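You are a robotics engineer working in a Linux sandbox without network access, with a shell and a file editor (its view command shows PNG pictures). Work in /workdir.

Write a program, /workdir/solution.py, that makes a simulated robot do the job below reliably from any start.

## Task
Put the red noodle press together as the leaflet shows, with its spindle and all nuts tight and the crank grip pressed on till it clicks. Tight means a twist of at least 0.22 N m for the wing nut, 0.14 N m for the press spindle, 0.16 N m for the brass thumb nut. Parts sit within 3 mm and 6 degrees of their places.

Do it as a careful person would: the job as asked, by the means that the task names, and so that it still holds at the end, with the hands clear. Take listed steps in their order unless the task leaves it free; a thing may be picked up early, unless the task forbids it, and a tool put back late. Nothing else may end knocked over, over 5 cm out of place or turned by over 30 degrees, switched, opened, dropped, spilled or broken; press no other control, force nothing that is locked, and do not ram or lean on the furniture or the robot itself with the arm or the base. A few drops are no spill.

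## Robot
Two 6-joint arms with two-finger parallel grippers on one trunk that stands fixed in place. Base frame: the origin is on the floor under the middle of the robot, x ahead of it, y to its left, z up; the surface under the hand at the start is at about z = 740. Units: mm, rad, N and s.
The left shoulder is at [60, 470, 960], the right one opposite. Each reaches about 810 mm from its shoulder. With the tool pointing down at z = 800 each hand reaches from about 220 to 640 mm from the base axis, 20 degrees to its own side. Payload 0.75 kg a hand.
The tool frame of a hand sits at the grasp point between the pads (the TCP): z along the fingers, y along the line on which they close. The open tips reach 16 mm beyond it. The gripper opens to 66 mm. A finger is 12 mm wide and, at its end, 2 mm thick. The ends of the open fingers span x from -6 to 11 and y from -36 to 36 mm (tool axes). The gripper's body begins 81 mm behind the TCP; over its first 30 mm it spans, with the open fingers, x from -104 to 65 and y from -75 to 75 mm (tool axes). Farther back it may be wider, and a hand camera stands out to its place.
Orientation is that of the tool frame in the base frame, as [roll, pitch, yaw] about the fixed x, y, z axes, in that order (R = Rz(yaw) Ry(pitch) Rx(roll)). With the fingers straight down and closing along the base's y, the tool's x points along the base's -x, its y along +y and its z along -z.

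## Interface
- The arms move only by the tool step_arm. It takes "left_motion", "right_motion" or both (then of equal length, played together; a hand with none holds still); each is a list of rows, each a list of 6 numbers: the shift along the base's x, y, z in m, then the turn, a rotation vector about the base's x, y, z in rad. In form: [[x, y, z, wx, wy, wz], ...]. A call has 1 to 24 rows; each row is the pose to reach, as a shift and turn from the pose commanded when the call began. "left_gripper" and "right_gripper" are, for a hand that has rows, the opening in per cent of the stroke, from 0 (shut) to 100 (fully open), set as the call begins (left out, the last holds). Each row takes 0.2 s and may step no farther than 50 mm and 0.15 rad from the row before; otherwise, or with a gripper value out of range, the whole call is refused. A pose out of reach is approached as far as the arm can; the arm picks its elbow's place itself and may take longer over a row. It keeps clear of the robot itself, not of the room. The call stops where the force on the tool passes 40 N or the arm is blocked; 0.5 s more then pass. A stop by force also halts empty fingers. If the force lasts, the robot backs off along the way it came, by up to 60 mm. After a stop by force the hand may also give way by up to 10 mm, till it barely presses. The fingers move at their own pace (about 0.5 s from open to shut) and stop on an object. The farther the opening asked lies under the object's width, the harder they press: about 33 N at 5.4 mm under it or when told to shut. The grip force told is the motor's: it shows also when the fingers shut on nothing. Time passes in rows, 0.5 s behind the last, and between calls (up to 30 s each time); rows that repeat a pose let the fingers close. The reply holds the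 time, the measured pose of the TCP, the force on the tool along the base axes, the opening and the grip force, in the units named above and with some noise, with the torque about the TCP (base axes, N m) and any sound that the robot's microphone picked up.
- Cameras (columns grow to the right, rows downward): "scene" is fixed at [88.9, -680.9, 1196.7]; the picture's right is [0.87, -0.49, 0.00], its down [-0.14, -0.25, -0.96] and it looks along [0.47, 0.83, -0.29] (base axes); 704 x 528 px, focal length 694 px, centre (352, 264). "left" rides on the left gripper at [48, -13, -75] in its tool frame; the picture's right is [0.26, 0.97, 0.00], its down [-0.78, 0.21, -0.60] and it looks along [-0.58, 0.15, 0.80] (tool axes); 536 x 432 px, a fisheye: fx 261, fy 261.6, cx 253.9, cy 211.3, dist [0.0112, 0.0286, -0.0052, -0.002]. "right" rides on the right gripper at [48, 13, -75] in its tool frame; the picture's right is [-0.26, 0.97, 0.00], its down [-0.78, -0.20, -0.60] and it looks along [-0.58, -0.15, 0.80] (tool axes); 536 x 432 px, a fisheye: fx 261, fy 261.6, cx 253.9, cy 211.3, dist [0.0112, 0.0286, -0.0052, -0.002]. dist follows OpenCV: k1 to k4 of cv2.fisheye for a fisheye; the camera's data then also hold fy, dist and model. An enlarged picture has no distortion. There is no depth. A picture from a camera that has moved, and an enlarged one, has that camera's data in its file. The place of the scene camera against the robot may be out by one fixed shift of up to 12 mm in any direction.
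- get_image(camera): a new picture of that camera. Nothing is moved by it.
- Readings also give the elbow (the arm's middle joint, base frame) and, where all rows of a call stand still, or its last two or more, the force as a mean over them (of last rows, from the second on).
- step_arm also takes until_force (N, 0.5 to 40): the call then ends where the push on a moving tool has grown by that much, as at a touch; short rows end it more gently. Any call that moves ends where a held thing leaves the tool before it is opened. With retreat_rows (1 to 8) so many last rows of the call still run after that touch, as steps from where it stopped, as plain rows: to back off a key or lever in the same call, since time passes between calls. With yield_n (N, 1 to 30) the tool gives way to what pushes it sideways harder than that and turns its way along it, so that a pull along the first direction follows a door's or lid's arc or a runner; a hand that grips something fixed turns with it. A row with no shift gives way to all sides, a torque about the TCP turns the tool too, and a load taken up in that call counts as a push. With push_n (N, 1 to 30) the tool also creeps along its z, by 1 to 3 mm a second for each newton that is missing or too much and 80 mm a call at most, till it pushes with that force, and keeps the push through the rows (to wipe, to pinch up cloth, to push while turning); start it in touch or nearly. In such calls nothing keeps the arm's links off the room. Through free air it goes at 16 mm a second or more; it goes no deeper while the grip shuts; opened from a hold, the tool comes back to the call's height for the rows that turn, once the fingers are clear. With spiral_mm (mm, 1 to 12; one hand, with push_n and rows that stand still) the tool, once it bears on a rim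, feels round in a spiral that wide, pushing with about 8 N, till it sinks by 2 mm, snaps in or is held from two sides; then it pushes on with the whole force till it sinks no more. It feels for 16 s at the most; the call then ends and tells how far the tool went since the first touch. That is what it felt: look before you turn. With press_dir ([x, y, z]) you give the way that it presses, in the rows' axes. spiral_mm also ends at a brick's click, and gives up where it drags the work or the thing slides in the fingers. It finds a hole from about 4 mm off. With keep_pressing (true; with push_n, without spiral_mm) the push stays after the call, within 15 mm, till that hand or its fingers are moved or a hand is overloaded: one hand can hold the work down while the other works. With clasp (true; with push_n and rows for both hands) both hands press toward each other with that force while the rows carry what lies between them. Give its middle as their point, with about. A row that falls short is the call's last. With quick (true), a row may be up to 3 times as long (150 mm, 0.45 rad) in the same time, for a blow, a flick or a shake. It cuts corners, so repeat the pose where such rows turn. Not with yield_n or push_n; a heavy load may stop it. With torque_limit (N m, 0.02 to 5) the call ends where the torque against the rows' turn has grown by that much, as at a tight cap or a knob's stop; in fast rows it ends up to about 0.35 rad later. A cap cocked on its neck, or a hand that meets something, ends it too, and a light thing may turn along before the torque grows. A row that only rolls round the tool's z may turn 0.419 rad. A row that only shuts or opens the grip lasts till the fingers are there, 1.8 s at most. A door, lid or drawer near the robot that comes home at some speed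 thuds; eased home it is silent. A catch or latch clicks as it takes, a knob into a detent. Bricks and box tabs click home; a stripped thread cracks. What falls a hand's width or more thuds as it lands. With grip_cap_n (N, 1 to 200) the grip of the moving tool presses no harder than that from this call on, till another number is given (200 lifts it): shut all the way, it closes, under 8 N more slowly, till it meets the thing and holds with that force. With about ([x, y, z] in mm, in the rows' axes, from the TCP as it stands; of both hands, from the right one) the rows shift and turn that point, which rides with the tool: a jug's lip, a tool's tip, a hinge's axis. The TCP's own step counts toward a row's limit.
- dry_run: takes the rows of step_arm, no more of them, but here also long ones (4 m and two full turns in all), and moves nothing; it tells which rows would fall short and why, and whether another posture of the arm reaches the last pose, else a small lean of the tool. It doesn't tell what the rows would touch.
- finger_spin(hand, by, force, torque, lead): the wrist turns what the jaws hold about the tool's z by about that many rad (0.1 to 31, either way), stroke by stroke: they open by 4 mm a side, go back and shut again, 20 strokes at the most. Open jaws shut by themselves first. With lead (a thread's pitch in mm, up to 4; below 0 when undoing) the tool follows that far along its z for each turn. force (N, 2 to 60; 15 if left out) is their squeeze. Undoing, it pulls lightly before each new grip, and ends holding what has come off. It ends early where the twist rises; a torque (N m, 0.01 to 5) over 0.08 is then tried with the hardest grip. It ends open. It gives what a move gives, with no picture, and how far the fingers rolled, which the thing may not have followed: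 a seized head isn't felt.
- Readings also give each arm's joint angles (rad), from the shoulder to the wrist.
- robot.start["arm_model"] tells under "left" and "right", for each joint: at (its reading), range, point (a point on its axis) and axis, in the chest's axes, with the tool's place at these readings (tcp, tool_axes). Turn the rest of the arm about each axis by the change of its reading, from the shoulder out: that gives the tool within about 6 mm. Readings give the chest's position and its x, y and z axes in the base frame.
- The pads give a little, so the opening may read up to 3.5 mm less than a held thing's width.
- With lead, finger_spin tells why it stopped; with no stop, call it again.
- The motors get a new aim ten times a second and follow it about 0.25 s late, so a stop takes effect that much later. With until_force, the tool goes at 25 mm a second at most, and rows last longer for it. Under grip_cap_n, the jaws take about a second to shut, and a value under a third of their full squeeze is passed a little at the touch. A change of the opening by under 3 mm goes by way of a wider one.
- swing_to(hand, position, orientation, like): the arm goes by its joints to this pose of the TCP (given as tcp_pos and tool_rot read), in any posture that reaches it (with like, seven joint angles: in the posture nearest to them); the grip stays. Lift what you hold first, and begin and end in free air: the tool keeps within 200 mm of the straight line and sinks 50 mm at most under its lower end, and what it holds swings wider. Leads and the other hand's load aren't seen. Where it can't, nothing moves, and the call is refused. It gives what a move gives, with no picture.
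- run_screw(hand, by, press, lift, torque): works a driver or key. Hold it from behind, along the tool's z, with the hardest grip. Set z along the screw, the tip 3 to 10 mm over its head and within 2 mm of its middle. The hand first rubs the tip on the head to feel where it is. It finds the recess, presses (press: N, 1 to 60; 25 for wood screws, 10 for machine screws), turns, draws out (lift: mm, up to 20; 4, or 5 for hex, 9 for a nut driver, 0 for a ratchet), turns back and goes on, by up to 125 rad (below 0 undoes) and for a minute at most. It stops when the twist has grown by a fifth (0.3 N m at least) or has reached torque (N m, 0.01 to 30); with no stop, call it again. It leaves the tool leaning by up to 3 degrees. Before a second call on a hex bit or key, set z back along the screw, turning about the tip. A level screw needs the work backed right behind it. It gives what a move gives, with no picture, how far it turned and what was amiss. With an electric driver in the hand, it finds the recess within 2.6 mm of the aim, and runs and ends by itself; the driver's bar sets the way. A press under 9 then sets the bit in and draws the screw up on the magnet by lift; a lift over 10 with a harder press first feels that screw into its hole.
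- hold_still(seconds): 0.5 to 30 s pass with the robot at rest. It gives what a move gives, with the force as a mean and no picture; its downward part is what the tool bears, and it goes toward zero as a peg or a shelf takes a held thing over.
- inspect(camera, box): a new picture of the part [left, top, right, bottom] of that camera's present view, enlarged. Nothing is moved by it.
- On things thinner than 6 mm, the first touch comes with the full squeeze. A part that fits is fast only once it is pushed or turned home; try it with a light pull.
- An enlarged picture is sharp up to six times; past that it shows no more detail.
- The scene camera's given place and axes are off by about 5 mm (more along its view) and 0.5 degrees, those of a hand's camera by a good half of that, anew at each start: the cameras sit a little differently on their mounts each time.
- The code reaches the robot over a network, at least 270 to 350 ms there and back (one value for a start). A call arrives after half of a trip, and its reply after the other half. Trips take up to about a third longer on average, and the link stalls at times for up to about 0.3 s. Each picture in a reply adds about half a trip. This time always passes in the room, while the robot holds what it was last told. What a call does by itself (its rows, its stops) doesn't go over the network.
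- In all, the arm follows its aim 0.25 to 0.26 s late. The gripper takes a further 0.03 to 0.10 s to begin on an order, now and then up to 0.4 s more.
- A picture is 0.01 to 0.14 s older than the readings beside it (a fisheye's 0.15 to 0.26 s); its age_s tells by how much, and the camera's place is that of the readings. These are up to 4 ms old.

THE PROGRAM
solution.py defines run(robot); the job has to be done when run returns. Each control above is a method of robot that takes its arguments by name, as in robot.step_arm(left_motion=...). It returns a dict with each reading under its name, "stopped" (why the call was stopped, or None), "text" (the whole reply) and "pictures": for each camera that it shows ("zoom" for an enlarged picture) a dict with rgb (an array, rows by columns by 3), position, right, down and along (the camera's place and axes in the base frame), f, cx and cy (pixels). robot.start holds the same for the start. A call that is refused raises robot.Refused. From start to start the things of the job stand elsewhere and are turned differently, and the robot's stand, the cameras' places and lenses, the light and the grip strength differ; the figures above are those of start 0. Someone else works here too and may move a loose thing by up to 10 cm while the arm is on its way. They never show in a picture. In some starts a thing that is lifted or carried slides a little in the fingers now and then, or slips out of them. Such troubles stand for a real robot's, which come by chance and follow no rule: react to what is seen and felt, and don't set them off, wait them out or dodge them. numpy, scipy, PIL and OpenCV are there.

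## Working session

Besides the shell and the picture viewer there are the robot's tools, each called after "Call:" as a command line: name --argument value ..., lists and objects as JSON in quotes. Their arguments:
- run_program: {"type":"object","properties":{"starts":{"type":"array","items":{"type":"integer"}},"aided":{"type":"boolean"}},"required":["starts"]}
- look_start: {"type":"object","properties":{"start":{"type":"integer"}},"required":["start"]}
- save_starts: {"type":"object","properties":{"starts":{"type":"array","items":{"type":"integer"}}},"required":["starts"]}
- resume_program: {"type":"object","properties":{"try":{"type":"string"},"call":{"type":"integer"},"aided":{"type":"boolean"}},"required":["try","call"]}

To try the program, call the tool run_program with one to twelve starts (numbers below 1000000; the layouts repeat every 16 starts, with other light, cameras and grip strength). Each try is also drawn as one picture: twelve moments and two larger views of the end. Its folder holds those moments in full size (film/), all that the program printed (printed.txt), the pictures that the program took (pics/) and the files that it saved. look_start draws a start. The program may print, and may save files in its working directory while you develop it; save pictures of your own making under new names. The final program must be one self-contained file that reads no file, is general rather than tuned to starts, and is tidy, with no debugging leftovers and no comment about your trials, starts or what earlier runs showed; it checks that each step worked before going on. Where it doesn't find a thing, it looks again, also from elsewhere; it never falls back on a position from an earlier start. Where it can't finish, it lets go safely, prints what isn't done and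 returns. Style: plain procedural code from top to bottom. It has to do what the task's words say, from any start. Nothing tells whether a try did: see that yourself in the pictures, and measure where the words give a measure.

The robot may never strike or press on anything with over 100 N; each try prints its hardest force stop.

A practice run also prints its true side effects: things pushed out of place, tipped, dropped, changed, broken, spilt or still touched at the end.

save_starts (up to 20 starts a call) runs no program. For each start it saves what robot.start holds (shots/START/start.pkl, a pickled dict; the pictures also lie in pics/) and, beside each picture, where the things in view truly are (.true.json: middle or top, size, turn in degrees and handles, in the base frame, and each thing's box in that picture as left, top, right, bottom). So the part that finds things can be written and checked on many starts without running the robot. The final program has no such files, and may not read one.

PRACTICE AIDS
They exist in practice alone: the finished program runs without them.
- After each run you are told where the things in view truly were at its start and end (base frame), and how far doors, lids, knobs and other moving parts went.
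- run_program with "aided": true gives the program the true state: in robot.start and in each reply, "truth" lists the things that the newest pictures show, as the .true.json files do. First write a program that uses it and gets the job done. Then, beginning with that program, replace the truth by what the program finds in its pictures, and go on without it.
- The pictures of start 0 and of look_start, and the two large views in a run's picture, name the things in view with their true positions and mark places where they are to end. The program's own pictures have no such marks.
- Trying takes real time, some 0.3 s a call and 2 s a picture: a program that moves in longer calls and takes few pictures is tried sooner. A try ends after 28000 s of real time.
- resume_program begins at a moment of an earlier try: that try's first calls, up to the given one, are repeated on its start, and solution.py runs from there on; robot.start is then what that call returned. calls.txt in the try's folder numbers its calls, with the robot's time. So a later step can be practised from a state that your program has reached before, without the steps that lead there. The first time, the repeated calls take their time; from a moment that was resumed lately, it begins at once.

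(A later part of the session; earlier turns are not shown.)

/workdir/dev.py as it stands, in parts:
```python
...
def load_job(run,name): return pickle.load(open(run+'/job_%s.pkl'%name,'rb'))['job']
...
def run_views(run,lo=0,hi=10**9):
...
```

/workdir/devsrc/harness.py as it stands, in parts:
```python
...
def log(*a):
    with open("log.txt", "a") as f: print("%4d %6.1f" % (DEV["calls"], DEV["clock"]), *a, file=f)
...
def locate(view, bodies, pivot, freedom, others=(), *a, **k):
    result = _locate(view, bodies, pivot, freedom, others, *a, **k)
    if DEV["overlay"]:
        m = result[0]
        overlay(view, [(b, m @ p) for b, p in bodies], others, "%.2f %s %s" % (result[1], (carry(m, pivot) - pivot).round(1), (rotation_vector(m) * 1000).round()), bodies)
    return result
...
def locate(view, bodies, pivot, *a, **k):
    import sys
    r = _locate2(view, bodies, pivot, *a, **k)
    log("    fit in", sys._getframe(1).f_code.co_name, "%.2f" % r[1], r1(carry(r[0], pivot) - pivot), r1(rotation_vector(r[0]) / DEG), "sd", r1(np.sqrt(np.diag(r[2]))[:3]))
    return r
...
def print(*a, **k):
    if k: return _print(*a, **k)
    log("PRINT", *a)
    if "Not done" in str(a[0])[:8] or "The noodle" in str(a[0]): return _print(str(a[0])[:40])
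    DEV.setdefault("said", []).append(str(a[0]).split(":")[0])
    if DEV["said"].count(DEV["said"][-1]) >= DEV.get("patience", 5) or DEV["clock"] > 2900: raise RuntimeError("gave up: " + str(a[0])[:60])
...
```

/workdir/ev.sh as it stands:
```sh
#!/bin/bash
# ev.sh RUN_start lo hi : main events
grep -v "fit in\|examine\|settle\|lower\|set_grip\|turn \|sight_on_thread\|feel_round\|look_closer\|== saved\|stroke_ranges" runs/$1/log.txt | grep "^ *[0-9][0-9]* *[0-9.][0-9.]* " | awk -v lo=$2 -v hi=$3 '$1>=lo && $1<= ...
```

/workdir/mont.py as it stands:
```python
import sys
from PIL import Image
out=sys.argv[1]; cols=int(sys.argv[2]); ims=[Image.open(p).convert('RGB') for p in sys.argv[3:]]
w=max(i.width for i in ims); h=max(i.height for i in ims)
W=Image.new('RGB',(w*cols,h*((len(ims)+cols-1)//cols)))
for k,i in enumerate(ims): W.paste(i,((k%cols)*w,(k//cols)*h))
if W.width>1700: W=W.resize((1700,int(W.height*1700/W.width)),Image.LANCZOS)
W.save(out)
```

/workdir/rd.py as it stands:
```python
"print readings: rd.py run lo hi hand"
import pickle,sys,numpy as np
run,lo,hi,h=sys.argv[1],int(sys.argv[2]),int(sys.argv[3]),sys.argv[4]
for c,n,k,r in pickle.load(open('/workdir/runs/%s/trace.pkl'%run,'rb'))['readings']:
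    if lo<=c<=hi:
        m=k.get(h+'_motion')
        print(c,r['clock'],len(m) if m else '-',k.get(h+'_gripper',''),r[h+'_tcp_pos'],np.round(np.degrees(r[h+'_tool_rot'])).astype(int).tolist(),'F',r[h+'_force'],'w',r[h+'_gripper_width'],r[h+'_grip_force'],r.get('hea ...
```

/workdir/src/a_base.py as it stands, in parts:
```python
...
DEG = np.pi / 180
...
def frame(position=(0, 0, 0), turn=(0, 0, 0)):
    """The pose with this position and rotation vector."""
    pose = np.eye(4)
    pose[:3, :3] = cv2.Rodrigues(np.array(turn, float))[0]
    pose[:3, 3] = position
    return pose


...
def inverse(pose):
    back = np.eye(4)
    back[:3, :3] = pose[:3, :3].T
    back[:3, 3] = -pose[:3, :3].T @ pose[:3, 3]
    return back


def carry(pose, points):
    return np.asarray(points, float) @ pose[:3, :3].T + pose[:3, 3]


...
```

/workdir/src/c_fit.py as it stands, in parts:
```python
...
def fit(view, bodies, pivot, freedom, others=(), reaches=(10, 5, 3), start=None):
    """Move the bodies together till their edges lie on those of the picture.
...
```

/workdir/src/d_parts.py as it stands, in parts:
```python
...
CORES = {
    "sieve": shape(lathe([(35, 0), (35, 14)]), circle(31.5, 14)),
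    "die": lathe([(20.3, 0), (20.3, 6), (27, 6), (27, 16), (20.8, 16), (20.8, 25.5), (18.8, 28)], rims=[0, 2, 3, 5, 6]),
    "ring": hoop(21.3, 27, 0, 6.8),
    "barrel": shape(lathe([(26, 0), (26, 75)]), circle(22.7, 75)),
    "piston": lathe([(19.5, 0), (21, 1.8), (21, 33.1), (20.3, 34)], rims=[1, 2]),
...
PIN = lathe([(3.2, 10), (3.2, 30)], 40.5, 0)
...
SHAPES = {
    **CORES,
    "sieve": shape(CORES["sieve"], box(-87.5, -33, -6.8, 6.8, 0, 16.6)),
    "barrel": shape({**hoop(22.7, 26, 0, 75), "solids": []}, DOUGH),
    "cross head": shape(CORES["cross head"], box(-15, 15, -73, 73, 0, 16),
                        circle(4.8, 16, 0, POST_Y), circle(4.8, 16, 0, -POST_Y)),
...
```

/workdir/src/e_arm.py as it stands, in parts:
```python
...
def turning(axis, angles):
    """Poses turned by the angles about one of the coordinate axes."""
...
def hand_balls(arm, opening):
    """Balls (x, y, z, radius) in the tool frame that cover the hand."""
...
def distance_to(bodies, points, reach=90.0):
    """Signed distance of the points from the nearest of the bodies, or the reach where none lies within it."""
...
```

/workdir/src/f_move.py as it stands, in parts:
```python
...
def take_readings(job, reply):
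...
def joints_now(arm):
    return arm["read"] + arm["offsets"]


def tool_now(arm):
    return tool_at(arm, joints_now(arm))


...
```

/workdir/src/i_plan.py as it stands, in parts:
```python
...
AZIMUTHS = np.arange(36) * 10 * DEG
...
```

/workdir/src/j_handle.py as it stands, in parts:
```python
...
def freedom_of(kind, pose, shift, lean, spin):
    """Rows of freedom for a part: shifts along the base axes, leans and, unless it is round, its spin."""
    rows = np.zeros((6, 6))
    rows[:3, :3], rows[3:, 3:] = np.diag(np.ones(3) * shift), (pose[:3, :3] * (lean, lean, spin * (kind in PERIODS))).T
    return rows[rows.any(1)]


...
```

```bash
cd /workdir; python3 - <<'EOF'
exec(open('/workdir/dev.py').read())
run='runs/030_start132'
job=load_job(run,'sieve'); T=job['things']
R={c:r for c,n,k,r in pickle.load(open(run+'/trace.pkl','rb'))['readings']}
arm=job['arms']['left']
for c in (114,115,116,117):
    take_readings(job,R[c]); q=joints_now(arm); t=tool_now(arm)
    balls=hand_balls(arm,64); cen=carry(t,balls[:,:3]); d=distance_to([(SHAPES['stand'],T['stand'])],cen)-balls[:,3]
    o=np.argsort(d)[:3]
    print(c,[(balls[i].round().tolist(),d[i].round(1)) for i in o])
    print('  corner in tool',carry(inverse(t)@T['stand'],np.array([(36,72,72),(36,72,62),(0,58,100),(0,58,150)])).round(1).tolist())
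EOF
ls runs/030_start136/fits | grep -E "^0(4[89]|5)" | tr '\n' ' ' | cut -c1-600; grep -E "^ *(4[89][0-9]|5[0-9][0-9]) " runs/030_start136/log.txt | grep -E "examine|look_closer" | cut -c1-150 | awk '$1>=500' | head -70
```

```text
114 [([3.0, -58.0, -50.0, 0.0], np.float64(6.0)), ([3.0, -55.0, -41.0, 0.0], np.float64(6.3)), ([-21.0, -55.0, -41.0, 0.0], np.float64(7.4))]
  corner in tool [[-12.4, -55.0, -46.6], [-3.5, -55.0, -42.1], [-31.8, -91.6, -70.2], [-76.5, -91.7, -92.7]]
115 [([3.0, -58.0, -50.0, 0.0], np.float64(6.8)), ([-24.0, -58.0, -50.0, 0.0], np.float64(8.6)), ([-21.0, -55.0, -41.0, 0.0], np.float64(8.7))]
  corner in tool [[-13.9, -56.3, -51.0], [-4.9, -56.4, -46.6], [-33.6, -92.9, -74.5], [-78.3, -92.7, -96.9]]
116 [([3.0, -58.0, -50.0, 0.0], np.float64(7.2)), ([-24.0, -58.0, -50.0, 0.0], np.float64(8.8)), ([-21.0, -55.0, -41.0, 0.0], np.float64(10.1))]
  corner in tool [[-13.8, -57.6, -51.9], [-4.9, -57.6, -47.4], [-33.4, -94.2, -75.4], [-78.1, -94.2, -97.8]]
117 [([3.0, -58.0, -50.0, 0.0], np.float64(7.4)), ([-24.0, -58.0, -50.0, 0.0], np.float64(8.6)), ([-21.0, -55.0, -41.0, 0.0], np.float64(10.1))]
  corner in tool [[-14.2, -57.7, -51.9], [-5.2, -57.6, -47.4], [-33.2, -94.6, -75.4], [-77.8, -95.1, -98.0]]
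0482_174.jpg 0485_179.jpg 0489_178.jpg 0491_180.jpg 0491_181.jpg 0491_182.jpg 0493_183.jpg 0505_184.jpg 0505_185.jpg 0507_186.jpg 0509_187.jpg 0515_188.jpg 0515_189.jpg 0515_190.jpg 0518_191.jpg 0532_193.jpg 0534_192.jpg 0552_195.jpg 0556_194.jpg 0559_196.jpg 0569_197.jpg 0569_199.jpg 0569_201.jpg 0569_203.jpg 0571_198.jpg 0573_200.jpg 0573_202.jpg 0573_204.jpg 0578_205.jpg 
 505 1184.5     fit in examine 0.31 [-0.7, 2.3, 0.0] [0.0, 0.0, 0.0] sd [0.2, 0.3, 0.0]
 507 1189.2     fit in examine 0.31 [1.4, 1.2, 0.0] [0.0, 0.0, 0.0] sd [0.2, 0.3, 0.0]
 507 1189.2     fit in examine 0.47 [1.6, 0.6, 0.0] [0.0, 0.0, 0.0] sd [0.3, 0.4, 0.0]
 515 1215.2     fit in examine 0.43 [0.9, -2.2, 0.0] [0.0, 0.0, 0.0] sd [0.3, 0.3, 0.0]
 515 1215.2     fit in examine 0.39 [-2.2, 0.7, 0.0] [0.0, 0.0, 0.0] sd [0.4, 0.3, 0.0]
 515 1215.2     fit in examine 0.40 [1.6, 1.6, 0.0] [0.0, 0.0, 0.0] sd [0.5, 0.4, 0.0]
 549 1280.6     fit in examine 0.39 [3.0, 0.8, 0.0] [0.0, 0.0, 0.0] sd [0.3, 0.2, 0.0]
 549 1280.6     fit in examine 0.40 [1.9, -1.9, 0.0] [0.0, 0.0, 0.0] sd [0.2, 0.3, 0.0]
 549 1280.6     examine wing nut 0.55 [613.0, 213.5, 747.9] [69.2, 62.6, 45.3] LYING
 556 1318.2     examine wing nut 0.59 [613.6, 214.3, 747.9] [67.0, 64.3, 42.4] LYING
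 556 1318.2     fit in examine 0.26 [1.2, -3.6, 0.0] [0.0, 0.0, 0.0] sd [0.2, 0.2, 0.0]
 556 1318.2     fit in examine 0.36 [-0.6, -0.0, 0.0] [0.0, 0.0, 0.0] sd [0.3, 0.3, 0.0]
 556 1318.2     examine wing nut 0.55 [612.9, 214.7, 748.2] [70.2, 62.4, 48.3] LYING
 556 1318.2   look_closer wing nut 0.45>0.59 [613.6, 214.3, 747.9] lean 90
 571 1357.0     fit in examine 0.30 [-0.9, 5.7, 0.0] [0.0, 0.0, 0.0] sd [0.2, 0.3, 0.0]
 571 1357.0     fit in examine 0.38 [0.6, -0.0, 0.0] [0.0, 0.0, 0.0] sd [0.3, 0.6, 0.0]
 573 1364.0     fit in examine 0.30 [-0.9, 5.7, 0.0] [0.0, 0.0, 0.0] sd [0.2, 0.3, 0.0]
 573 1364.0     fit in examine 0.39 [1.6, 1.9, 0.0] [0.0, 0.0, 0.0] sd [0.3, 0.4, 0.0]
 573 1364.0     fit in examine 0.29 [-1.0, 1.5, 0.0] [0.0, 0.0, 0.0] sd [0.2, 0.2, 0.0]
 573 1364.0     fit in examine 0.34 [-1.1, -0.5, 0.0] [0.0, 0.0, 0.0] sd [0.4, 0.4, 0.0]
 575 1373.5     fit in examine 0.31 [-0.8, 2.0, 0.0] [0.0, 0.0, 0.0] sd [0.2, 0.3, 0.0]
 575 1373.5     fit in examine 0.40 [1.7, -1.8, 0.0] [0.0, 0.0, 0.0] sd [0.3, 0.4, 0.0]
```

```bash
cd /workdir; cd runs/030_start136/fits; python3 /workdir/mont.py /tmp/a.png 4 0489_178.jpg 0507_186.jpg 0509_187.jpg 0515_188.jpg 0518_191.jpg 0556_194.jpg 0571_198.jpg 0573_200.jpg; cd /workdir; python3 - <<'EOF'
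exec(open('/workdir/dev.py').read())
import inspect
print(open('/workdir/dev.py').read().split('def run_views')[1][:700])
EOF
sed -n 1,39p src/d_parts.py; sed -n '/^def skin/,/^$/p;/^def shape/,/^$/p' src/b_shapes.py
```

```text
(run,lo=0,hi=10**9):
    "views of a (resumed) run, by call number"
    t=pickle.load(open(run+'/trace.pkl','rb')); out={}
    files=[f for f in sorted(glob.glob(run+'/pics/*.json'),key=lambda f:int(f.split('/')[-1].split('_')[0])) if '/000_' not in f and 'scene' not in f and 'true' not in f]
    meta=[json.load(open(f)) for f in files]; k=0
    for v in [v for v in t['views'] if v['call']>0 and 'hand' in v]:
        while not (abs(meta[k]['f']-v['f'])<0.2 and abs(meta[k]['cx']-v['cx'])<0.2 and length(np.array(meta[k]['position'])-v['position'])<0.3): k+=1
        f=files[k][:-5]+'.png'; k+=1
        if lo<=v['call']<=hi:
            v=dict(v); v['rgb']=cv2.imread(f)[:,:,::-1].copy(); v['ton
# ---------------------------------------------------------------- the things of the job
# Each stands upright on z = 0 of its own frame. The stand's x points away from the robot.

POST_Y = 58.0
SQUARE = [(1, 1), (1, -1), (-1, -1), (-1, 1)]
ON_EDGE = frame(turn=(np.pi / 2, 0, 0))
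WING = [(7, 2.1), (18.6, 8.3), (19.8, 18.5), (16.5, 21.6), (6.6, 12)]

CORES = {
    "sieve": shape(lathe([(35, 0), (35, 14)]), circle(31.5, 14)),
    "die": lathe([(20.3, 0), (20.3, 6), (27, 6), (27, 16), (20.8, 16), (20.8, 25.5), (18.8, 28)], rims=[0, 2, 3, 5, 6]),
    "ring": hoop(21.3, 27, 0, 6.8),
    "barrel": shape(lathe([(26, 0), (26, 75)]), circle(22.7, 75)),
    "piston": lathe([(19.5, 0), (21, 1.8), (21, 33.1), (20.3, 34)], rims=[1, 2]),
    "cross head": shape(lathe([(12, 16), (12, 20)]), circle(7.3, 20)),
    "wing nut": shape(lathe([(8, 0), (8, 12)]), circle(4.7, 12)),
    "spindle": shape(lathe([(4.3, 0), (5.1, 0.8), (5.1, 22), (5.8, 22), (5.8, 85), (14, 85), (14, 99)], rims=[0, 5, 6]),
                     lathe([(3.85, 120), (3.85, 133), (2.8, 134.3)], rims=[2])),
    "wheel": shape(hoop(38, 45, 0, 10), lathe([(13, 0), (13, 22)], rims=[1])),
    "thumb nut": shape(lathe([(9, 0), (9, 7), (13.4, 7), (13.4, 18), (11.7, 20)], rims=[0, 2, 4]), circle(4.1, 20)),
    "crank grip": shape(lathe([(8, 0), (8, 22), (9, 29.7), (6, 36)], rims=[0, 3]), {"bulges": [(9, 29.7, (0.13, -0.48))]}),
    "tub": lathe([(26, 0), (26, 56), (28, 56), (28, 68)], rims=[0, 2, 3]),
    "block": shape(box(-30, 30, -30, 30, 0, 49), circle(7.3, 49)),
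}
PIN = lathe([(3.2, 10), (3.2, 30)], 40.5, 0)
SHANK = box(-4.75, 4.75, -4.75, 4.75, 99, 120)
DOUGH = shape(circle(22.5, 10), circle(22.5, 55), {"solids": lathe([(22, 10), (22, 55)])["solids"] + hoop(22.7, 26, 0, 75)["solids"]})
SHAPES = {
    **CORES,
    "sieve": shape(CORES["sieve"], box(-87.5, -33, -6.8, 6.8, 0, 16.6)),
    "barrel": shape({**hoop(22.7, 26, 0, 75), "solids": []}, DOUGH),
    "cross head": shape(CORES["cross head"], box(-15, 15, -73, 73, 0, 16),
                        circle(4.8, 16, 0, POST_Y), circle(4.8, 16, 0, -POST_Y)),
    "wing nut": shape(CORES["wing nut"],
                      *[prism([(side * x, z) for x, z in WING], -1.7, 1.7, ON_EDGE) for side in (1, -1)]),
    "spindle": shape(CORES["spindle"], SHANK),
    "wheel": shape(CORES["wheel"], PIN,
                   *[line((5.4 * a, 5.4 * b, 22), (5.4 * b, -5.4 * a, 22)) for a, b in SQUARE],
                   *[prism([(12, -3.7), (38.5, -3.7), (38.5, 3.7), (12, 3.7)], 1, 7.6, upright(0, 0, 0, k * np.pi / 2))
def shape(*pieces):
    body = {key: [item for piece in pieces for item in piece.get(key, [])]
            for key in ("edges", "flanks", "bulges", "solids", "blocks")}
    if body["blocks"]:
        blocks = np.array(body["blocks"])
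        halves = blocks[:, 3:6] + blocks[:, 6:] * (1, 1, 0)
        body["bounds"] = np.array([(blocks[:, :3] - halves).min(0), (blocks[:, :3] + halves).max(0)])
    return body

def skin(body):
    """Points all over a shape: on its edges, and on rings round its long flanks."""
    rings = [circle(max(r0, r1), z, x, y)["edges"][0][::2]
             for x, y, r0, z0, r1, z1 in body["flanks"] for z in np.arange(z0 + 10, z1 - 5, 10)]
    return np.concatenate(body["edges"] + rings)[::7, :3]
```

View /tmp/a.png

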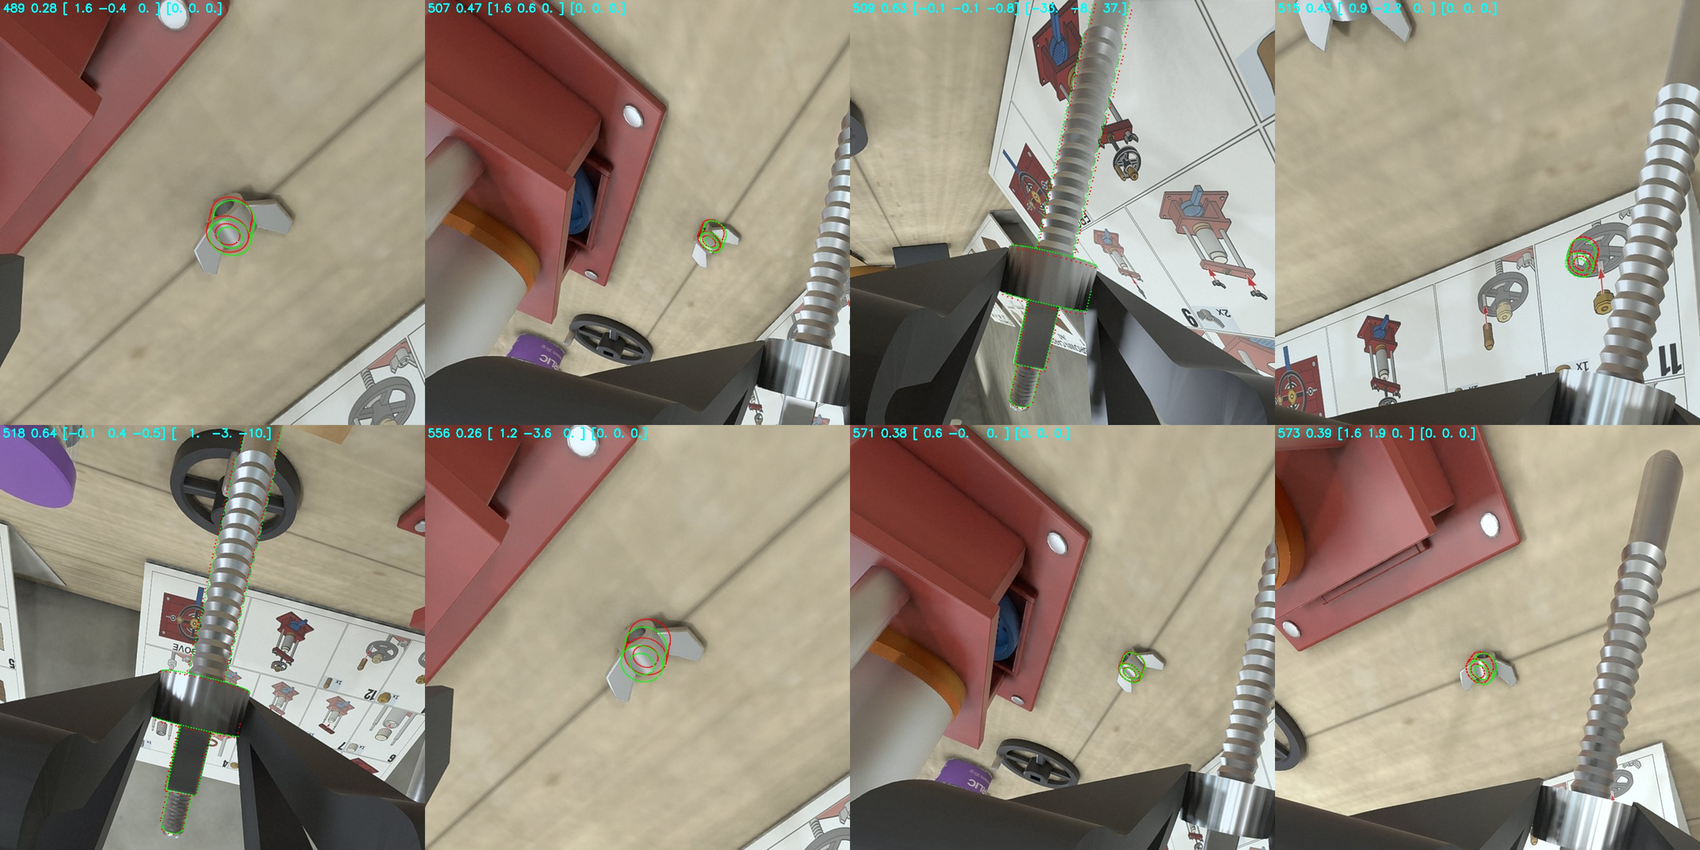

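```bash
cd /workdir; echo 129; ./ev.sh 030_start129 575 612 140 | head -12; python3 rd.py 030_start129 602 608 right | cut -c1-110; echo 133; ./ev.sh 030_start133 30 60 140 | grep -v "{"| head; python3 rd.py 030_start133 46 53 left | cut -c1-110; grep -E "^ *(2[01][0-9]|22[0-9]|23[0-9]) " runs/030_start133/log.txt | grep -E "TAKE|lower|feel|sight_load|PRINT" | cut -c1-130 | head -24; echo 139;  grep -E "^ *(52[6-9]|53[0-9]) " runs/030_start139/log.txt | cut -c1-150 | head -12; ./ev.sh 030_start139 537 580 140 | head
```

```text
129
 591 1222 TAKE spindle cost 1.3 right z[-0,0,-0] at [449,-225,744] to [514,-31,920] True
 607 1256 PRINT spindle: the right hand stays 5 mm off its goal
602 1251.3 3  [511.4, -28.7, 1066.7] [180, 49, -101] F [11.7, 8.4, 1.8] w 27.0 31.8  
603 1252.4 1  [510.8, -27.9, 1060.7] [-180, 49, -101] F [11.6, 9.0, 0.1] w 27.0 32.3  
604 1253.4 1  [510.9, -28.4, 1064.3] [-180, 49, -100] F [3.6, 2.0, -3.8] w 27.0 32.1  
605 1254.4 1  [510.2, -28.9, 1066.6] [-180, 49, -100] F [-2.5, -1.9, -6.1] w 27.0 31.9  
606 1255.4 1  [510.4, -27.4, 1067.2] [-179, 49, -100] F [6.5, 4.5, 0.9] w 27.0 31.6  
607 1256.6 1  [509.3, -28.7, 1057.7] [-180, 49, -101] F [-0.9, 0.2, -1.8] w 27.0 31.8  
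608 1258.0 3  [510.6, -29.9, 1085.2] [-179, 50, -100] F [-10.2, -7.4, -6.1] w 27.0 32.1  
133
  44  119 TAKE sieve cost 1.4 left z[0,0,-1] at [352,119,740] to [512,80,748] True
  52  135 PRINT sieve: the left hand stays 9 mm off its goal
46 127.3 3 48.484848484848484 [329.7, 45.7, 819.2] [179, 9, -108] F [5.3, -8.9, -2.7] w 31.5 0.1  
48 130.1 6  [332.2, 47.7, 780.7] [179, 9, -108] F [0.2, -2.2, 2.3] w 31.5 0.1  
49 131.8 4  [332.1, 49.1, 772.2] [180, 8, -108] F [1.1, -2.4, 9.2] w 31.9 0.5  
50 133.1 2  [334.0, 47.0, 772.2] [180, 8, -107] F [-5.3, 6.6, 15.4] w 32.1 1.2  
51 134.4 2  [334.3, 46.5, 772.1] [-180, 8, -107] F [0.3, -0.3, 21.7] w 31.9 1.3  
52 135.7 2  [334.5, 46.4, 771.9] [-180, 8, -107] F [-0.5, -0.9, 28.4] w 31.9 1.0  
53 138.1 8  [327.6, 46.4, 807.0] [178, 10, -107] F [0.5, 1.1, -2.8] w 31.5 0.0  
 201  433.5   lower 33.0>21.0 behind 9.0 side [0.9, -2.3] F[6.4, -2.3, 5.2]
 202  438.8   feel_round r1.5 behind 8.8 side [-0.8, -1.5] F[2.4, -1.2, -0.9]
 203  444.1   feel_round r3.0 behind 8.7 side [1.2, -2.1] F[11.1, -6.8, 1.9]
 205  445.3     fit in sight_load 0.72 [-0.0, 0.1, -0.3] [-0.0, -0.1, -0.1] sd [0.1, 0.0, 0.1]
 213  456.2   lower 33.0>21.0 behind 9.1 side [2.1, -2.3] F[0.8, -1.0, 3.9]
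 214  461.5   feel_round r1.5 behind 9.2 side [1.1, -2.3] F[10.7, -7.6, 4.6]
 215  466.8   feel_round r3.0 behind 9.2 side [1.7, -2.7] F[9.5, -6.7, 4.5]
 217  468.0     fit in sight_load 0.72 [-0.2, 0.4, 0.9] [0.5, -0.0, 0.1] sd [0.1, 0.0, 0.1]
 222  475.5   lower 33.0>21.0 behind 9.6 side [1.7, -1.4] F[6.3, -1.9, 10.5]
 223  480.8   feel_round r1.5 behind 9.7 side [1.9, -1.6] F[8.8, -5.2, 4.4]
 224  486.1   feel_round r3.0 behind 9.7 side [1.3, -1.2] F[10.2, -7.4, 5.3]
 225  487.4 PRINT cross head: the cross head doesn't go into its seat
 227  488.9     fit in sight_load 0.72 [0.2, -0.6, -0.6] [0.2, -0.0, -0.2] sd [0.1, 0.0, 0.1]
 235  499.7   lower 33.0>21.0 behind 8.7 side [1.5, -2.6] F[2.6, -0.4, 7.0]
 236  505.0   feel_round r1.5 behind 9.0 side [0.3, -2.4] F[6.3, -4.1, 2.4]
 237  510.5   feel_round r3.0 behind 8.9 side [1.3, -2.1] F[10.1, -7.5, 3.4]
 239  511.8     fit in sight_load 0.71 [0.2, 0.1, -0.1] [0.4, -0.0, 0.1] sd [0.1, 0.0, 0.1]
139
 526 1071.1   set_grip 50 -> 50.3
 527 1071.1     fit in sight_on_thread 0.52 [-0.7, -1.3, -0.4] [-0.0, 0.0, -14.6] sd [0.2, 0.4, 0.1]
 527 1071.1     fit in sight_on_thread 0.25 [-1.4, -0.6, -0.1] [-0.0, -0.0, 2.8] sd [0.2, 0.4, 0.1]
 527 1071.1     fit in sight_on_thread 0.23 [-1.4, -0.7, -0.1] [0.0, -0.0, -6.8] sd [0.3, 0.4, 0.1]
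 527 1071.1     fit in sight_on_thread 0.21 [1.1, 0.5, 2.0] [-0.0, -0.0, -1.6] sd [0.3, 0.4, 0.1]
 527 1071.1     fit in sight_on_thread 0.21 [-1.8, -1.0, 0.5] [0.0, -0.0, 0.5] sd [0.3, 0.5, 0.1]
 527 1071.1     fit in sight_on_thread 0.52 [-0.8, -1.3, -0.3] [-0.0, 0.0, 15.3] sd [0.3, 0.4, 0.1]
 527 1071.1   sight_on_thread [-0.9, -1.5, -0.9] yaw 141
 529 1075.3     fit in sight_press 0.65 [-1.6, -1.4, -0.7] [-0.0, -0.3, -0.1] sd [0.1, 0.2, 0.2]
 529 1075.3     fit in sight_seated 0.63 [-0.2, 0.2, 0.2] [0.2, 0.1, 0.0] sd [0.4, 0.6, 0.4]
 529 1075.3     fit in sight_seated 0.63 [0.4, 0.4, 0.2] [0.2, 0.4, 0.0] sd [0.4, 0.6, 0.4]
 529 1075.3   sight_seated wing nut 2 True [0.6, 0.1, 0.0] lean 0.5 yaw 140.4 
 564 1153   find_again wheel [614,-133,740]
 564 1153 TAKE wheel cost 4.3 right z[0,0,-0] at [614,-133,740] to [334,66,740] False
```

```bash
cd /workdir; grep -E "^ *(18[0-9]|19[0-9]|2[3-6][0-9]) " runs/030_start133/log.txt | grep -E "TAKE|lower|feel|sight_load|sight_press|PRINT|sight_seated c|settle" | cut -c1-140 | head -40; echo; for d in runs/029_* runs/030_*; do echo -n "$(basename $d): "; awk '/TAKE/{n=$4" "$5} /feel_round/{c[n]++} END{for(k in c) printf "%s=%d ",k,c[k]; print ""}' $d/log.txt; done
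```

```text
 180  391.2   settle miss 0.87/0.6 F[1.8, -1.5, -4.1]
 181  393.1   lower 23.0>11.0 behind 3.9 side [0.6, -0.8] F[1.0, -1.9, 2.9]
 182  395.1   lower 11.0>-4.0 behind 3.6 side [0.4, -0.5] F[1.0, -0.6, 2.1]
 185  398.9     fit in sight_press 0.56 [-0.0, 0.4, 0.2] [-0.2, -0.1, -0.1] sd [0.1, 0.2, 0.4]
 185  398.9 TAKE cross head cost 1.7 left z[0.6, 0.0, -0.8] at [351.1, 306.8, 740.0] [0.0, 0.0, 91.3] to [512.9, 80.2, 940.2] [0.0, 0.0, 0.2
 190  411.8   settle miss 0.61/0.9 F[-2.6, 1.5, 4.1]
 195  424.7     fit in sight_load 0.72 [0.1, 1.2, 0.4] [-0.3, 0.0, -0.0] sd [0.1, 0.0, 0.1]
 195  424.7     fit in sight_press 0.64 [-0.3, -0.9, -0.0] [-0.0, -0.0, 0.1] sd [0.6, 1.1, 1.8]
 234  497.8   settle miss 2.16/0.6 F[-1.9, 1.3, -0.8]
 235  499.7   lower 33.0>21.0 behind 8.7 side [1.5, -2.6] F[2.6, -0.4, 7.0]
 236  505.0   feel_round r1.5 behind 9.0 side [0.3, -2.4] F[6.3, -4.1, 2.4]
 237  510.5   feel_round r3.0 behind 8.9 side [1.3, -2.1] F[10.1, -7.5, 3.4]
 239  511.8     fit in sight_load 0.71 [0.2, 0.1, -0.1] [0.4, -0.0, 0.1] sd [0.1, 0.0, 0.1]
 239  511.8     fit in sight_press 0.57 [-0.3, -0.7, -0.4] [-0.1, -0.1, 0.0] sd [0.5, 1.1, 1.7]
 245  519.7   settle miss 1.29/0.6 F[-3.4, 0.9, -5.5]
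 246  521.6   lower 33.0>21.0 behind 8.3 side [1.6, 0.0] F[0.6, 0.3, 6.4]
 247  526.9   feel_round r1.5 behind 1.5 side [-0.4, 0.8] F[4.3, -3.2, -1.0]
 248  528.8   lower 21.0>7.0 behind 1.7 side [1.3, 0.6] F[0.2, 0.8, 2.1]
 249  530.4   lower 7.0>-4.0 behind 3.9 side [1.5, 0.3] F[1.5, 0.6, 6.9]
 252  534.2     fit in sight_press 0.60 [-0.4, 1.3, 0.4] [-0.2, -0.1, -0.0] sd [0.1, 0.6, 0.8]
 252  534.2   sight_seated cross head True [1.1, -1.7, -1.0] lean 0.4 yaw -0.1 
 252  534.2 TAKE wing nut 1 cost 2.3 left z[-0.2, -0.4, -0.9] at [275.2, -73.8, 740.0] [0.0, 0.0, 79.8] to [512.6, 138.2, 956.2] [-0.0, -0.0
 262  551.9   settle miss 0.54/0.9 F[-1.8, 2.2, -2.9]
 267  562.1     fit in sight_load 0.69 [-0.3, -0.1, -0.1] [0.3, -0.3, 2.0] sd [0.4, 0.1, 0.3]
 267  562.1     fit in sight_press 0.60 [0.8, 0.7, -0.8] [0.1, 0.2, 0.1] sd [0.2, 0.1, 0.2]

029_start112: die cost=2 wing nut=1 
029_start114: wing nut=1 
029_start115: wheel cost=1 
029_start116: wing nut=1 
029_start117: wheel cost=1 cross head=2 
029_start118: die cost=2 barrel cost=2 thumb nut=2 
029_start119: spindle cost=4 wheel cost=1 ring cost=3 die cost=1 wing nut=1 
029_start120: ring cost=2 die cost=1 wing nut=1 
029_start121: ring cost=1 wing nut=2 
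029_start122: wheel cost=1 cross head=6 wing nut=1 
029_start126: wheel cost=1 cross head=2 thumb nut=1 
029_start127: 
030_start128: die cost=1 wing nut=1 
030_start129: wheel cost=1 die cost=4 
030_start130: die cost=2 wing nut=2 
030_start132: 
030_start133: cross head=9 die cost=2 
030_start135: 
030_start136: ring cost=1 die cost=5 wing nut=1 
030_start138: die cost=4 wing nut=1 
030_start139: wheel cost=1 die cost=2 
030_start140: die cost=1 wing nut=2 
030_start141: cross head=1 die cost=1 
030_start143: die cost=3 
```

```bash
cd /workdir; sed -n '/^def run_views/,$p' dev.py | tail -8 | cut -c1-260; cat src/g_look.py | sed -n 1,126p; sed -n '/^def fit(/,/^def locate/p' src/c_fit.py; sed -n '/^def locate/,$p' src/c_fit.py
```

```text
        return np.mean(tot) if not keep else np.round(tot,2)
    print('start',score(params,True))
    for r in range(rounds):
        for k,st in steps.items():
            c=[(score({**params,k:params[k]+d*st/(1+r)}),params[k]+d*st/(1+r)) for d in (-2,-1,0,1,2)]
            params[k]=round(max(c)[1],2); score(params,True)
        print(params,score(params,True),flush=True)
    return make(**params)
# ---------------------------------------------------------------- looking

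def camera_now(arm):
    return {**arm["optics"], "pose": tool_now(arm) @ arm["mount"] @ arm["lens"]}


def place_view(arm, view):
    """Give a hand camera's view its true pose, as far as the arm is calibrated by now."""
    tool = tool_at(arm, view["read"] + arm["offsets"]) @ arm["mount"]
    view["pose"] = tool @ inverse(tool_at(arm, view["read"])) @ view["told"]
    view["fingers"] = [(fingers(view["opening"]), tool_at(arm, view["read"] + arm["offsets"]))]
    return view


def photograph(job, arm, points=None, border=12):
    """A view from the hand's camera, enlarged to the given points if these lie close enough together."""
    if points is not None:
        pixels = np.clip(project(camera_now(arm), points), 0, (536, 432))
        middle, half = (pixels.max(0) + pixels.min(0)) / 2, np.maximum(np.ptp(pixels, axis=0) / 2 + border, 40)
    if points is None or half.max() > 175:
        picture = job["robot"].get_image(camera=arm["hand"])["pictures"][arm["hand"]]
    else:
        window = np.clip(np.r_[middle - half, middle + half], 0, (536, 432, 536, 432))
        picture = job["robot"].inspect(camera=arm["hand"], box=[int(v) for v in window])["pictures"]["zoom"]
    view = prepare(picture)
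    view.update(hand=arm["hand"], read=arm["read"], opening=arm["opening"], told=view["pose"])
    return place_view(arm, view)


def ball_points(middle, radius):
    return middle + radius * np.r_[np.eye(3), -np.eye(3)]


def viewpoint(job, arm, target, distance, elevation, swing=0.0, roll=0.0):
    """The pose of the tool that comes nearest to seeing the target from the wished side, above the fingertips."""
    radial = np.arctan2(*(target - arm["shoulder"])[1::-1])
    changes = np.stack(np.meshgrid(np.arange(-4, 5) * 0.15, np.arange(-4, 4) * 0.1, np.arange(4) * 0.15), -1).reshape(-1, 3)
    turns = heading(radial + swing + changes[:, 0], np.pi / 2 - elevation - changes[:, 1] - 0.3) @ turning(2, roll)
    sight = turns[:, :3, :3] @ ((-0.2, 0.22 * np.sign(arm["lens"][1, 3]), 0.95) if arm["load"] else (-0.3, 0, 0.95))
    poses = shifted(turns, target - sight * distance * (1 + changes[:, 2:]) - turns[:, :3, :3] @ arm["lens"][:3, 3])
    joints = joints_for(arm, poses)
    costs = np.where(in_range(joints), (changes ** 2) @ (1, 2, 2) + 0.3 * strain(joints), np.inf)
    for index in np.argsort(costs)[:80]:
        if (np.isfinite(costs[index]) and poses[index, 2, 3] > TABLE + job["headroom"]
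                and clearance(job, arm, joints[index], STROKE, bodies_of(job), arm["load"], 32) > 30):
            return poses[index]
    return None


def view_from(job, arm, target, distance, elevation, swing=0.0, roll=0.0, spread=0.5):
    """Go to such a viewpoint and take in what lies within the spread (rad) of the target."""
    pose = viewpoint(job, arm, target, distance, elevation, swing, roll)
    if pose is None:
        return None
    try:
        travel(job, arm, pose, None if arm["load"] else STROKE)
    except Setback:
        if arm["load"]:
            raise
        return None
    view = photograph(job, arm, ball_points(target, spread * length(target - camera_now(arm)["pose"][:3, 3])), 0)
    if arm["load"]:
        view["fingers"].append((SHAPES[kind_of(arm["load"][0])], tool_now(arm) @ arm["load"][1]))
    return view


def calibrate(job):
    """Find the stand's place, the joints' offsets and the cameras' seats that best explain all sightings."""
    stand = job["things"]["stand"]
    spreads = np.r_[15, 15, 0.1, np.tile([0.03] * 3 + [0.08] * 3 + [4] * 3 + [0.005] * 3, 2)]
    start = job.setdefault("calibration", np.zeros(27))
    guess = job.setdefault("stand guess", stand)

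    def apply(values):
        values = values * spreads
        job["things"]["stand"] = upright(*(guess[:2, 3] + values[:2]), TABLE, yaw_of(guess) + values[2])
        for arm, own in zip(job["arms"].values(), values[3:].reshape(2, 12)):
            arm["offsets"], arm["mount"] = own[:6], about(arm["lens"][:3, 3], own[6:9], own[9:])

    def misfit(values):
        apply(values)
        gaps = [values]
        for arm in job["arms"].values():
            for seen, weights in arm["finger sightings"]:
                gap = arm["mount"] @ seen
                gaps.append(weights @ np.r_[carry(gap, TIP) - TIP, rotation_vector(gap)])
            for read, seen, weights in arm["sightings"]:
                gap = tool_at(arm, read + arm["offsets"]) @ arm["mount"] @ seen @ inverse(job["things"]["stand"])
                pivot = tool_at(arm, read)[:3, 3]
                gaps.append(weights @ np.r_[carry(gap, pivot) - pivot, rotation_vector(gap)])
        return np.concatenate(gaps)

    job["calibration"] = least_squares(misfit, start, loss="soft_l1", f_scale=2, ftol=1e-4).x
    apply(job["calibration"])


def weights_for(covariance, slack):
    return np.linalg.inv(np.linalg.cholesky(covariance + np.diag(np.repeat(slack, 3)) ** 2))


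def sight_fingers(job, arm):
    """Find the fingertips in the hand's own camera, which tells how that sits on the hand."""
    view = photograph(job, arm, carry(tool_now(arm), finger_corners(arm["opening"], 16).reshape(-1, 3)), 45)
    view["pose"] = inverse(tool_at(arm, view["read"])) @ view["told"]
    freedom = np.diag([5] * 3 + [0.005] * 3)
    motion, share, spread = locate(view, [(fingertips(arm["opening"]), np.eye(4))], TIP, freedom, tries=8)
    if share > 0.65:
        arm["finger sightings"].append((motion, weights_for(spread, (0.3, 0.01))))
        calibrate(job)


def sight_stand(job, arm, view):
    """Find the stand in a hand camera's view and let that improve the calibration."""
    doubt = (1.0, 0.4, 0.25)[min(len(arm["sightings"]), 2)]
    pivot, stand = tool_at(arm, view["read"])[:3, 3], job["things"]["stand"]
    for scale in (doubt, 1.3):
        motion, share, spread = locate(view, [(SHAPES["stand"], stand)], pivot,
                                       scale * np.diag([12, 12, 9, 0.06, 0.06, 0.06]), view["fingers"], 8)
        if share > 0.52:
            tool = tool_at(arm, view["read"] + arm["offsets"]) @ arm["mount"]
            arm["sightings"].append((view["read"], inverse(tool) @ motion @ stand, weights_for(spread, (0.4, 0.002))))
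            calibrate(job)
            return True
    return False


def fit(view, bodies, pivot, freedom, others=(), reaches=(10, 5, 3), start=None):
    """Move the bodies together till their edges lie on those of the picture.

    Each row of freedom is one standard deviation of a possible (shift, turn) about the pivot.
    Returns the motion, the share of edge points that found an edge, and the covariance of
    the shift and turn.
    """
    amounts = np.zeros(len(freedom)) if start is None else np.array(start, float)
    share, information = 0.0, np.eye(len(freedom))

    def motion_of(values):
        return about(pivot, *np.split(values @ freedom, 2))

    for reach in reaches:
        motion = motion_of(amounts)
        points, tangents = visible_edges(view, [(body, motion @ pose) for body, pose in bodies], others)
        if len(points) < 12:
            return motion, 0.0, freedom.T @ freedom
        pixels, normals = image_normals(view, points, tangents)
        offsets, strength = edge_peaks(view, pixels, normals, reach)
        points = carry(inverse(motion), points)
        slopes = np.stack([((project(view, carry(motion_of(amounts + 1e-3 * unit), points)) - pixels) * normals).sum(1)
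                           for unit in np.eye(len(freedom))], 1) * 1e3
        rows, change = np.arange(len(points)), np.zeros(len(freedom))
        for width in np.geomspace(0.6 * reach, max(0.25 * reach, 0.9), 6):
            gaps = offsets - (slopes @ change)[:, None]
            liking = strength * np.exp(-0.5 * (gaps / width) ** 2)
            best = liking.argmax(1)
            weights = liking[rows, best] / (3 * width) ** 2
            information = slopes.T @ (slopes * weights[:, None]) + np.eye(len(freedom))
            change = np.linalg.solve(information, slopes.T @ (weights * offsets[rows, best]) - amounts)
        amounts += change
        share = (strength * np.exp(-0.5 * ((offsets - (slopes @ change)[:, None]) / 1.2) ** 2)).max(1).mean()
    return motion_of(amounts), share, freedom.T @ np.linalg.inv(information) @ freedom


def edge_field(view, shrink):
    """How strongly each pixel of the shrunk picture is an edge, for 12 directions of the normal."""
    key = ("field", shrink)
    if key not in view:
        tone = cv2.resize(np.log(view["tone"]), None, fx=1 / shrink, fy=1 / shrink, interpolation=cv2.INTER_AREA)
        gx, gy = (cv2.Sobel(tone, cv2.CV_32F, *order, scale=1 / 8) for order in ((1, 0), (0, 1)))
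        xx, yy, xy = (gx * gx).sum(2), (gy * gy).sum(2), (gx * gy).sum(2)
        power = np.sqrt(xx + yy)
        power = power / (power + 0.04) / (xx + yy + 1e-9)
        angles = np.arange(12, dtype=np.float32) * np.float32(np.pi / 6)
        view[key] = np.stack([power * ((xx - yy) * np.cos(a) + 2 * xy * np.sin(a)) for a in angles])
    return view[key]


def edge_scores(view, pixels, normals, shrink):
    """Mean agreement of the picture's edges with sets of pixels (..., point, 2) and their normals."""
    field = edge_field(view, shrink)
    bins = np.rint(np.arctan2(normals[..., 1], normals[..., 0]) * 12 / np.pi).astype(int) % 12
    column, row = np.moveaxis(((pixels + 0.5) / shrink).astype(int), -1, 0)
    inside = (column >= 0) & (column < field.shape[2]) & (row >= 0) & (row < field.shape[1])
    return (field[bins, row * inside, column * inside] * inside).mean(-1)


def locate(view, bodies, pivot, freedom, others=(), tries=3):
def locate(view, bodies, pivot, freedom, others=(), tries=3):
    """Like fit, but first searches the whole range that the freedom allows."""
    points, tangents = visible_edges(view, bodies, others, count=160)
    if len(points) < 12:
        return np.eye(4), 0.0, freedom.T @ freedom
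    pixels, normals = image_normals(view, points, tangents)
    flow = np.stack([project(view, carry(about(pivot, *np.split(1e-3 * row, 2)), points)) - pixels
                     for row in freedom]) * 1e3
    modes, spread, _ = np.linalg.svd((flow * normals).sum(2) / np.sqrt(len(points)), full_matrices=False)
    for shrink in (2, 3, 4, 6, 8, 12):
        halves = np.floor(2.5 * spread / (0.8 * shrink)).astype(int)
        if np.prod(2 * halves + 1.0) < 25000:
            break
    grid = np.stack(np.meshgrid(*[np.arange(-n, n + 1) * 0.8 * shrink / (s + 1e-9)
                                  for n, s in zip(halves, spread)]), -1).reshape(-1, len(spread))
    grid = grid[length(grid) < 3.2]
    moved = pixels + np.tensordot(grid @ modes.T, flow, 1)
    scores = edge_scores(view, moved, normals, shrink) - 0.004 * length(grid) ** 2
    results = []
    for _ in range(tries):
        best = scores.argmax()
        if np.isinf(scores[best]):
            break
        results.append(fit(view, bodies, pivot, freedom, others, (2 * shrink + 2, shrink + 2, 3), modes @ grid[best]))
        scores[length((grid - grid[best]) * spread) < 2 * shrink] = -np.inf
    return max(results, key=lambda result: result[1])
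```

```bash
cd /workdir; cat > /tmp/pin.py <<'EOF'
exec(open('/workdir/dev.py').read())
import re,os
def shares(view,pose,screens):
    return np.array([fit(view,[(PIN,t)],t[:3,3],np.diag([0.7]*3+[0]*3)[:3],view['fingers']+screens,(4,3))[1] for t in pose@turning(2,AZIMUTHS[::9])])
for run in sys.argv[1:]:
    L=open(run+'/log.txt').read().split('\n'); out=[]
    if not os.path.exists(run+'/job_thumbnut.pkl'): continue
    job=load_job(run,'thumbnut'); W=job['things']['wheel']
    want=[]
    for i,l in enumerate(L):
        m=re.match(r' *(\d+) .*TAKE wheel .* at \[(.*?)\] \[(.*?)\] to',l)
        if m:
            nxt=[x for x in L[i+1:i+4] if 'in sight_part' in x]
            if nxt: want.append(('P',int(nxt[0].split()[0]),frame(eval(m[2]),np.array(eval(m[3]))*DEG)))
        if 'sight_seated wheel True' in l or 'sight_seated thumb nut True' in l: want.append(('S',int(l.split()[0]),W))
        if 'TAKE crank' in l and l.strip().endswith('True'):
            nxt=[x for x in L[i+1:i+12] if 'in aim_load' in x]
            if nxt: want.append(('A',int(nxt[0].split()[0]),W))
    for tag,c,pose in want:
        v=run_views(run,c,c)[c]
        body=CORES['wheel']
        mo,sh,_=locate(v,[(SHAPES['wheel'],pose)],pose[:3,3],freedom_of('wheel',pose,(3,3,1.2),0.003,0.1),v['fingers'],4)
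        p=mo@pose
        scr=[(body,p)]+([(SHAPES['thumb nut'],mo@job['things']['thumb nut'])] if tag=='A' or (tag=='S' and any(o[0]=='S' for o in out)) else [])
        out.append(tag+' '.join('%2d'%(100*s) for s in shares(v,p,scr)))
    print(run[5:],' | '.join(out),flush=True)
EOF
(python3 /tmp/pin.py runs/029_* > /tmp/pinA.txt 2>&1 &); python3 /tmp/pin.py runs/030_* 2>&1 | tail -12; sleep 3; cat /tmp/pinA.txt
```

```text
030_start128 P53 23 24 25 | P39 20  9  6 | S45  8 22 22 | S45 16 50 19 | A52  0 14  9
030_start129 P30 44  7 18 | P17 52  7 18 | S12 50 26  9 | S24 47  0 17 | A14 49 14 17
030_start130 P53 25  6 23 | P37 12 21 10 | S45 14 13 16 | S43 10 55 13 | A48  0 56 19
030_start133 P52 11 21 17 | P63  8 13 11 | S48 20 11 12 | S47 20 16 19 | A40 49  0  0
030_start135 P42 15 14  9 | P61  9 12 17 | S57  8 15  9 | S57 12 19  0 | A39  0  0 40
030_start138 P44  8  9 18 | P58  9 11 18 | S49  7 20 11 | S49 19 15 17 | A49  0  0  0
030_start139 P46 10 12 26 | P51  4 15  5 | P49 18 10 16 | P33 17 12  9 | S46 20 18 17 | S42 19 40 19 | A56 23  0 48
030_start140 P43  7 14  7 | P39 20  9 11 | S44 29  9  7 | S47 16 15 13 | A45  3 18  0
030_start141 P46  3 19 20 | P61  5 10 10 | S29  5 18 13 | S 0 22 23 13 | A37 21  0  0
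030_start143 P41 17 11  7 | P44  7  9 20 | S50 16 15 18 | S51  0 12 14 | A41 10  0  0
029_start112 P57 16 15 17 | P50 18 16 18 | S47 14 17 10 | S 0 14 16 17 | A42  0  0  0
029_start115 P48  7 14  9 | S44 14 12 13 | S40 17 23 19 | S47 19 23 15 | A47 20  0 20
029_start118 P42 23 10 19 | P59  4 12 10 | S53 20  9 14 | S50 14 15 15 | A45 36  0  0
029_start121 P57 13 12 20 | P47 12 20 11 | S34 24 23 18 | S49 53 13 13 | A45  9 18 22
029_start122 P44  5 13 23 | P58  6 10 18 | S61 10 10 11 | S 0 14 28 13 | A43 37  0  0
029_start126 P56 14 15 14 | S48 14 12  8 | S44 12 21 20 | A38  0  0 28
```

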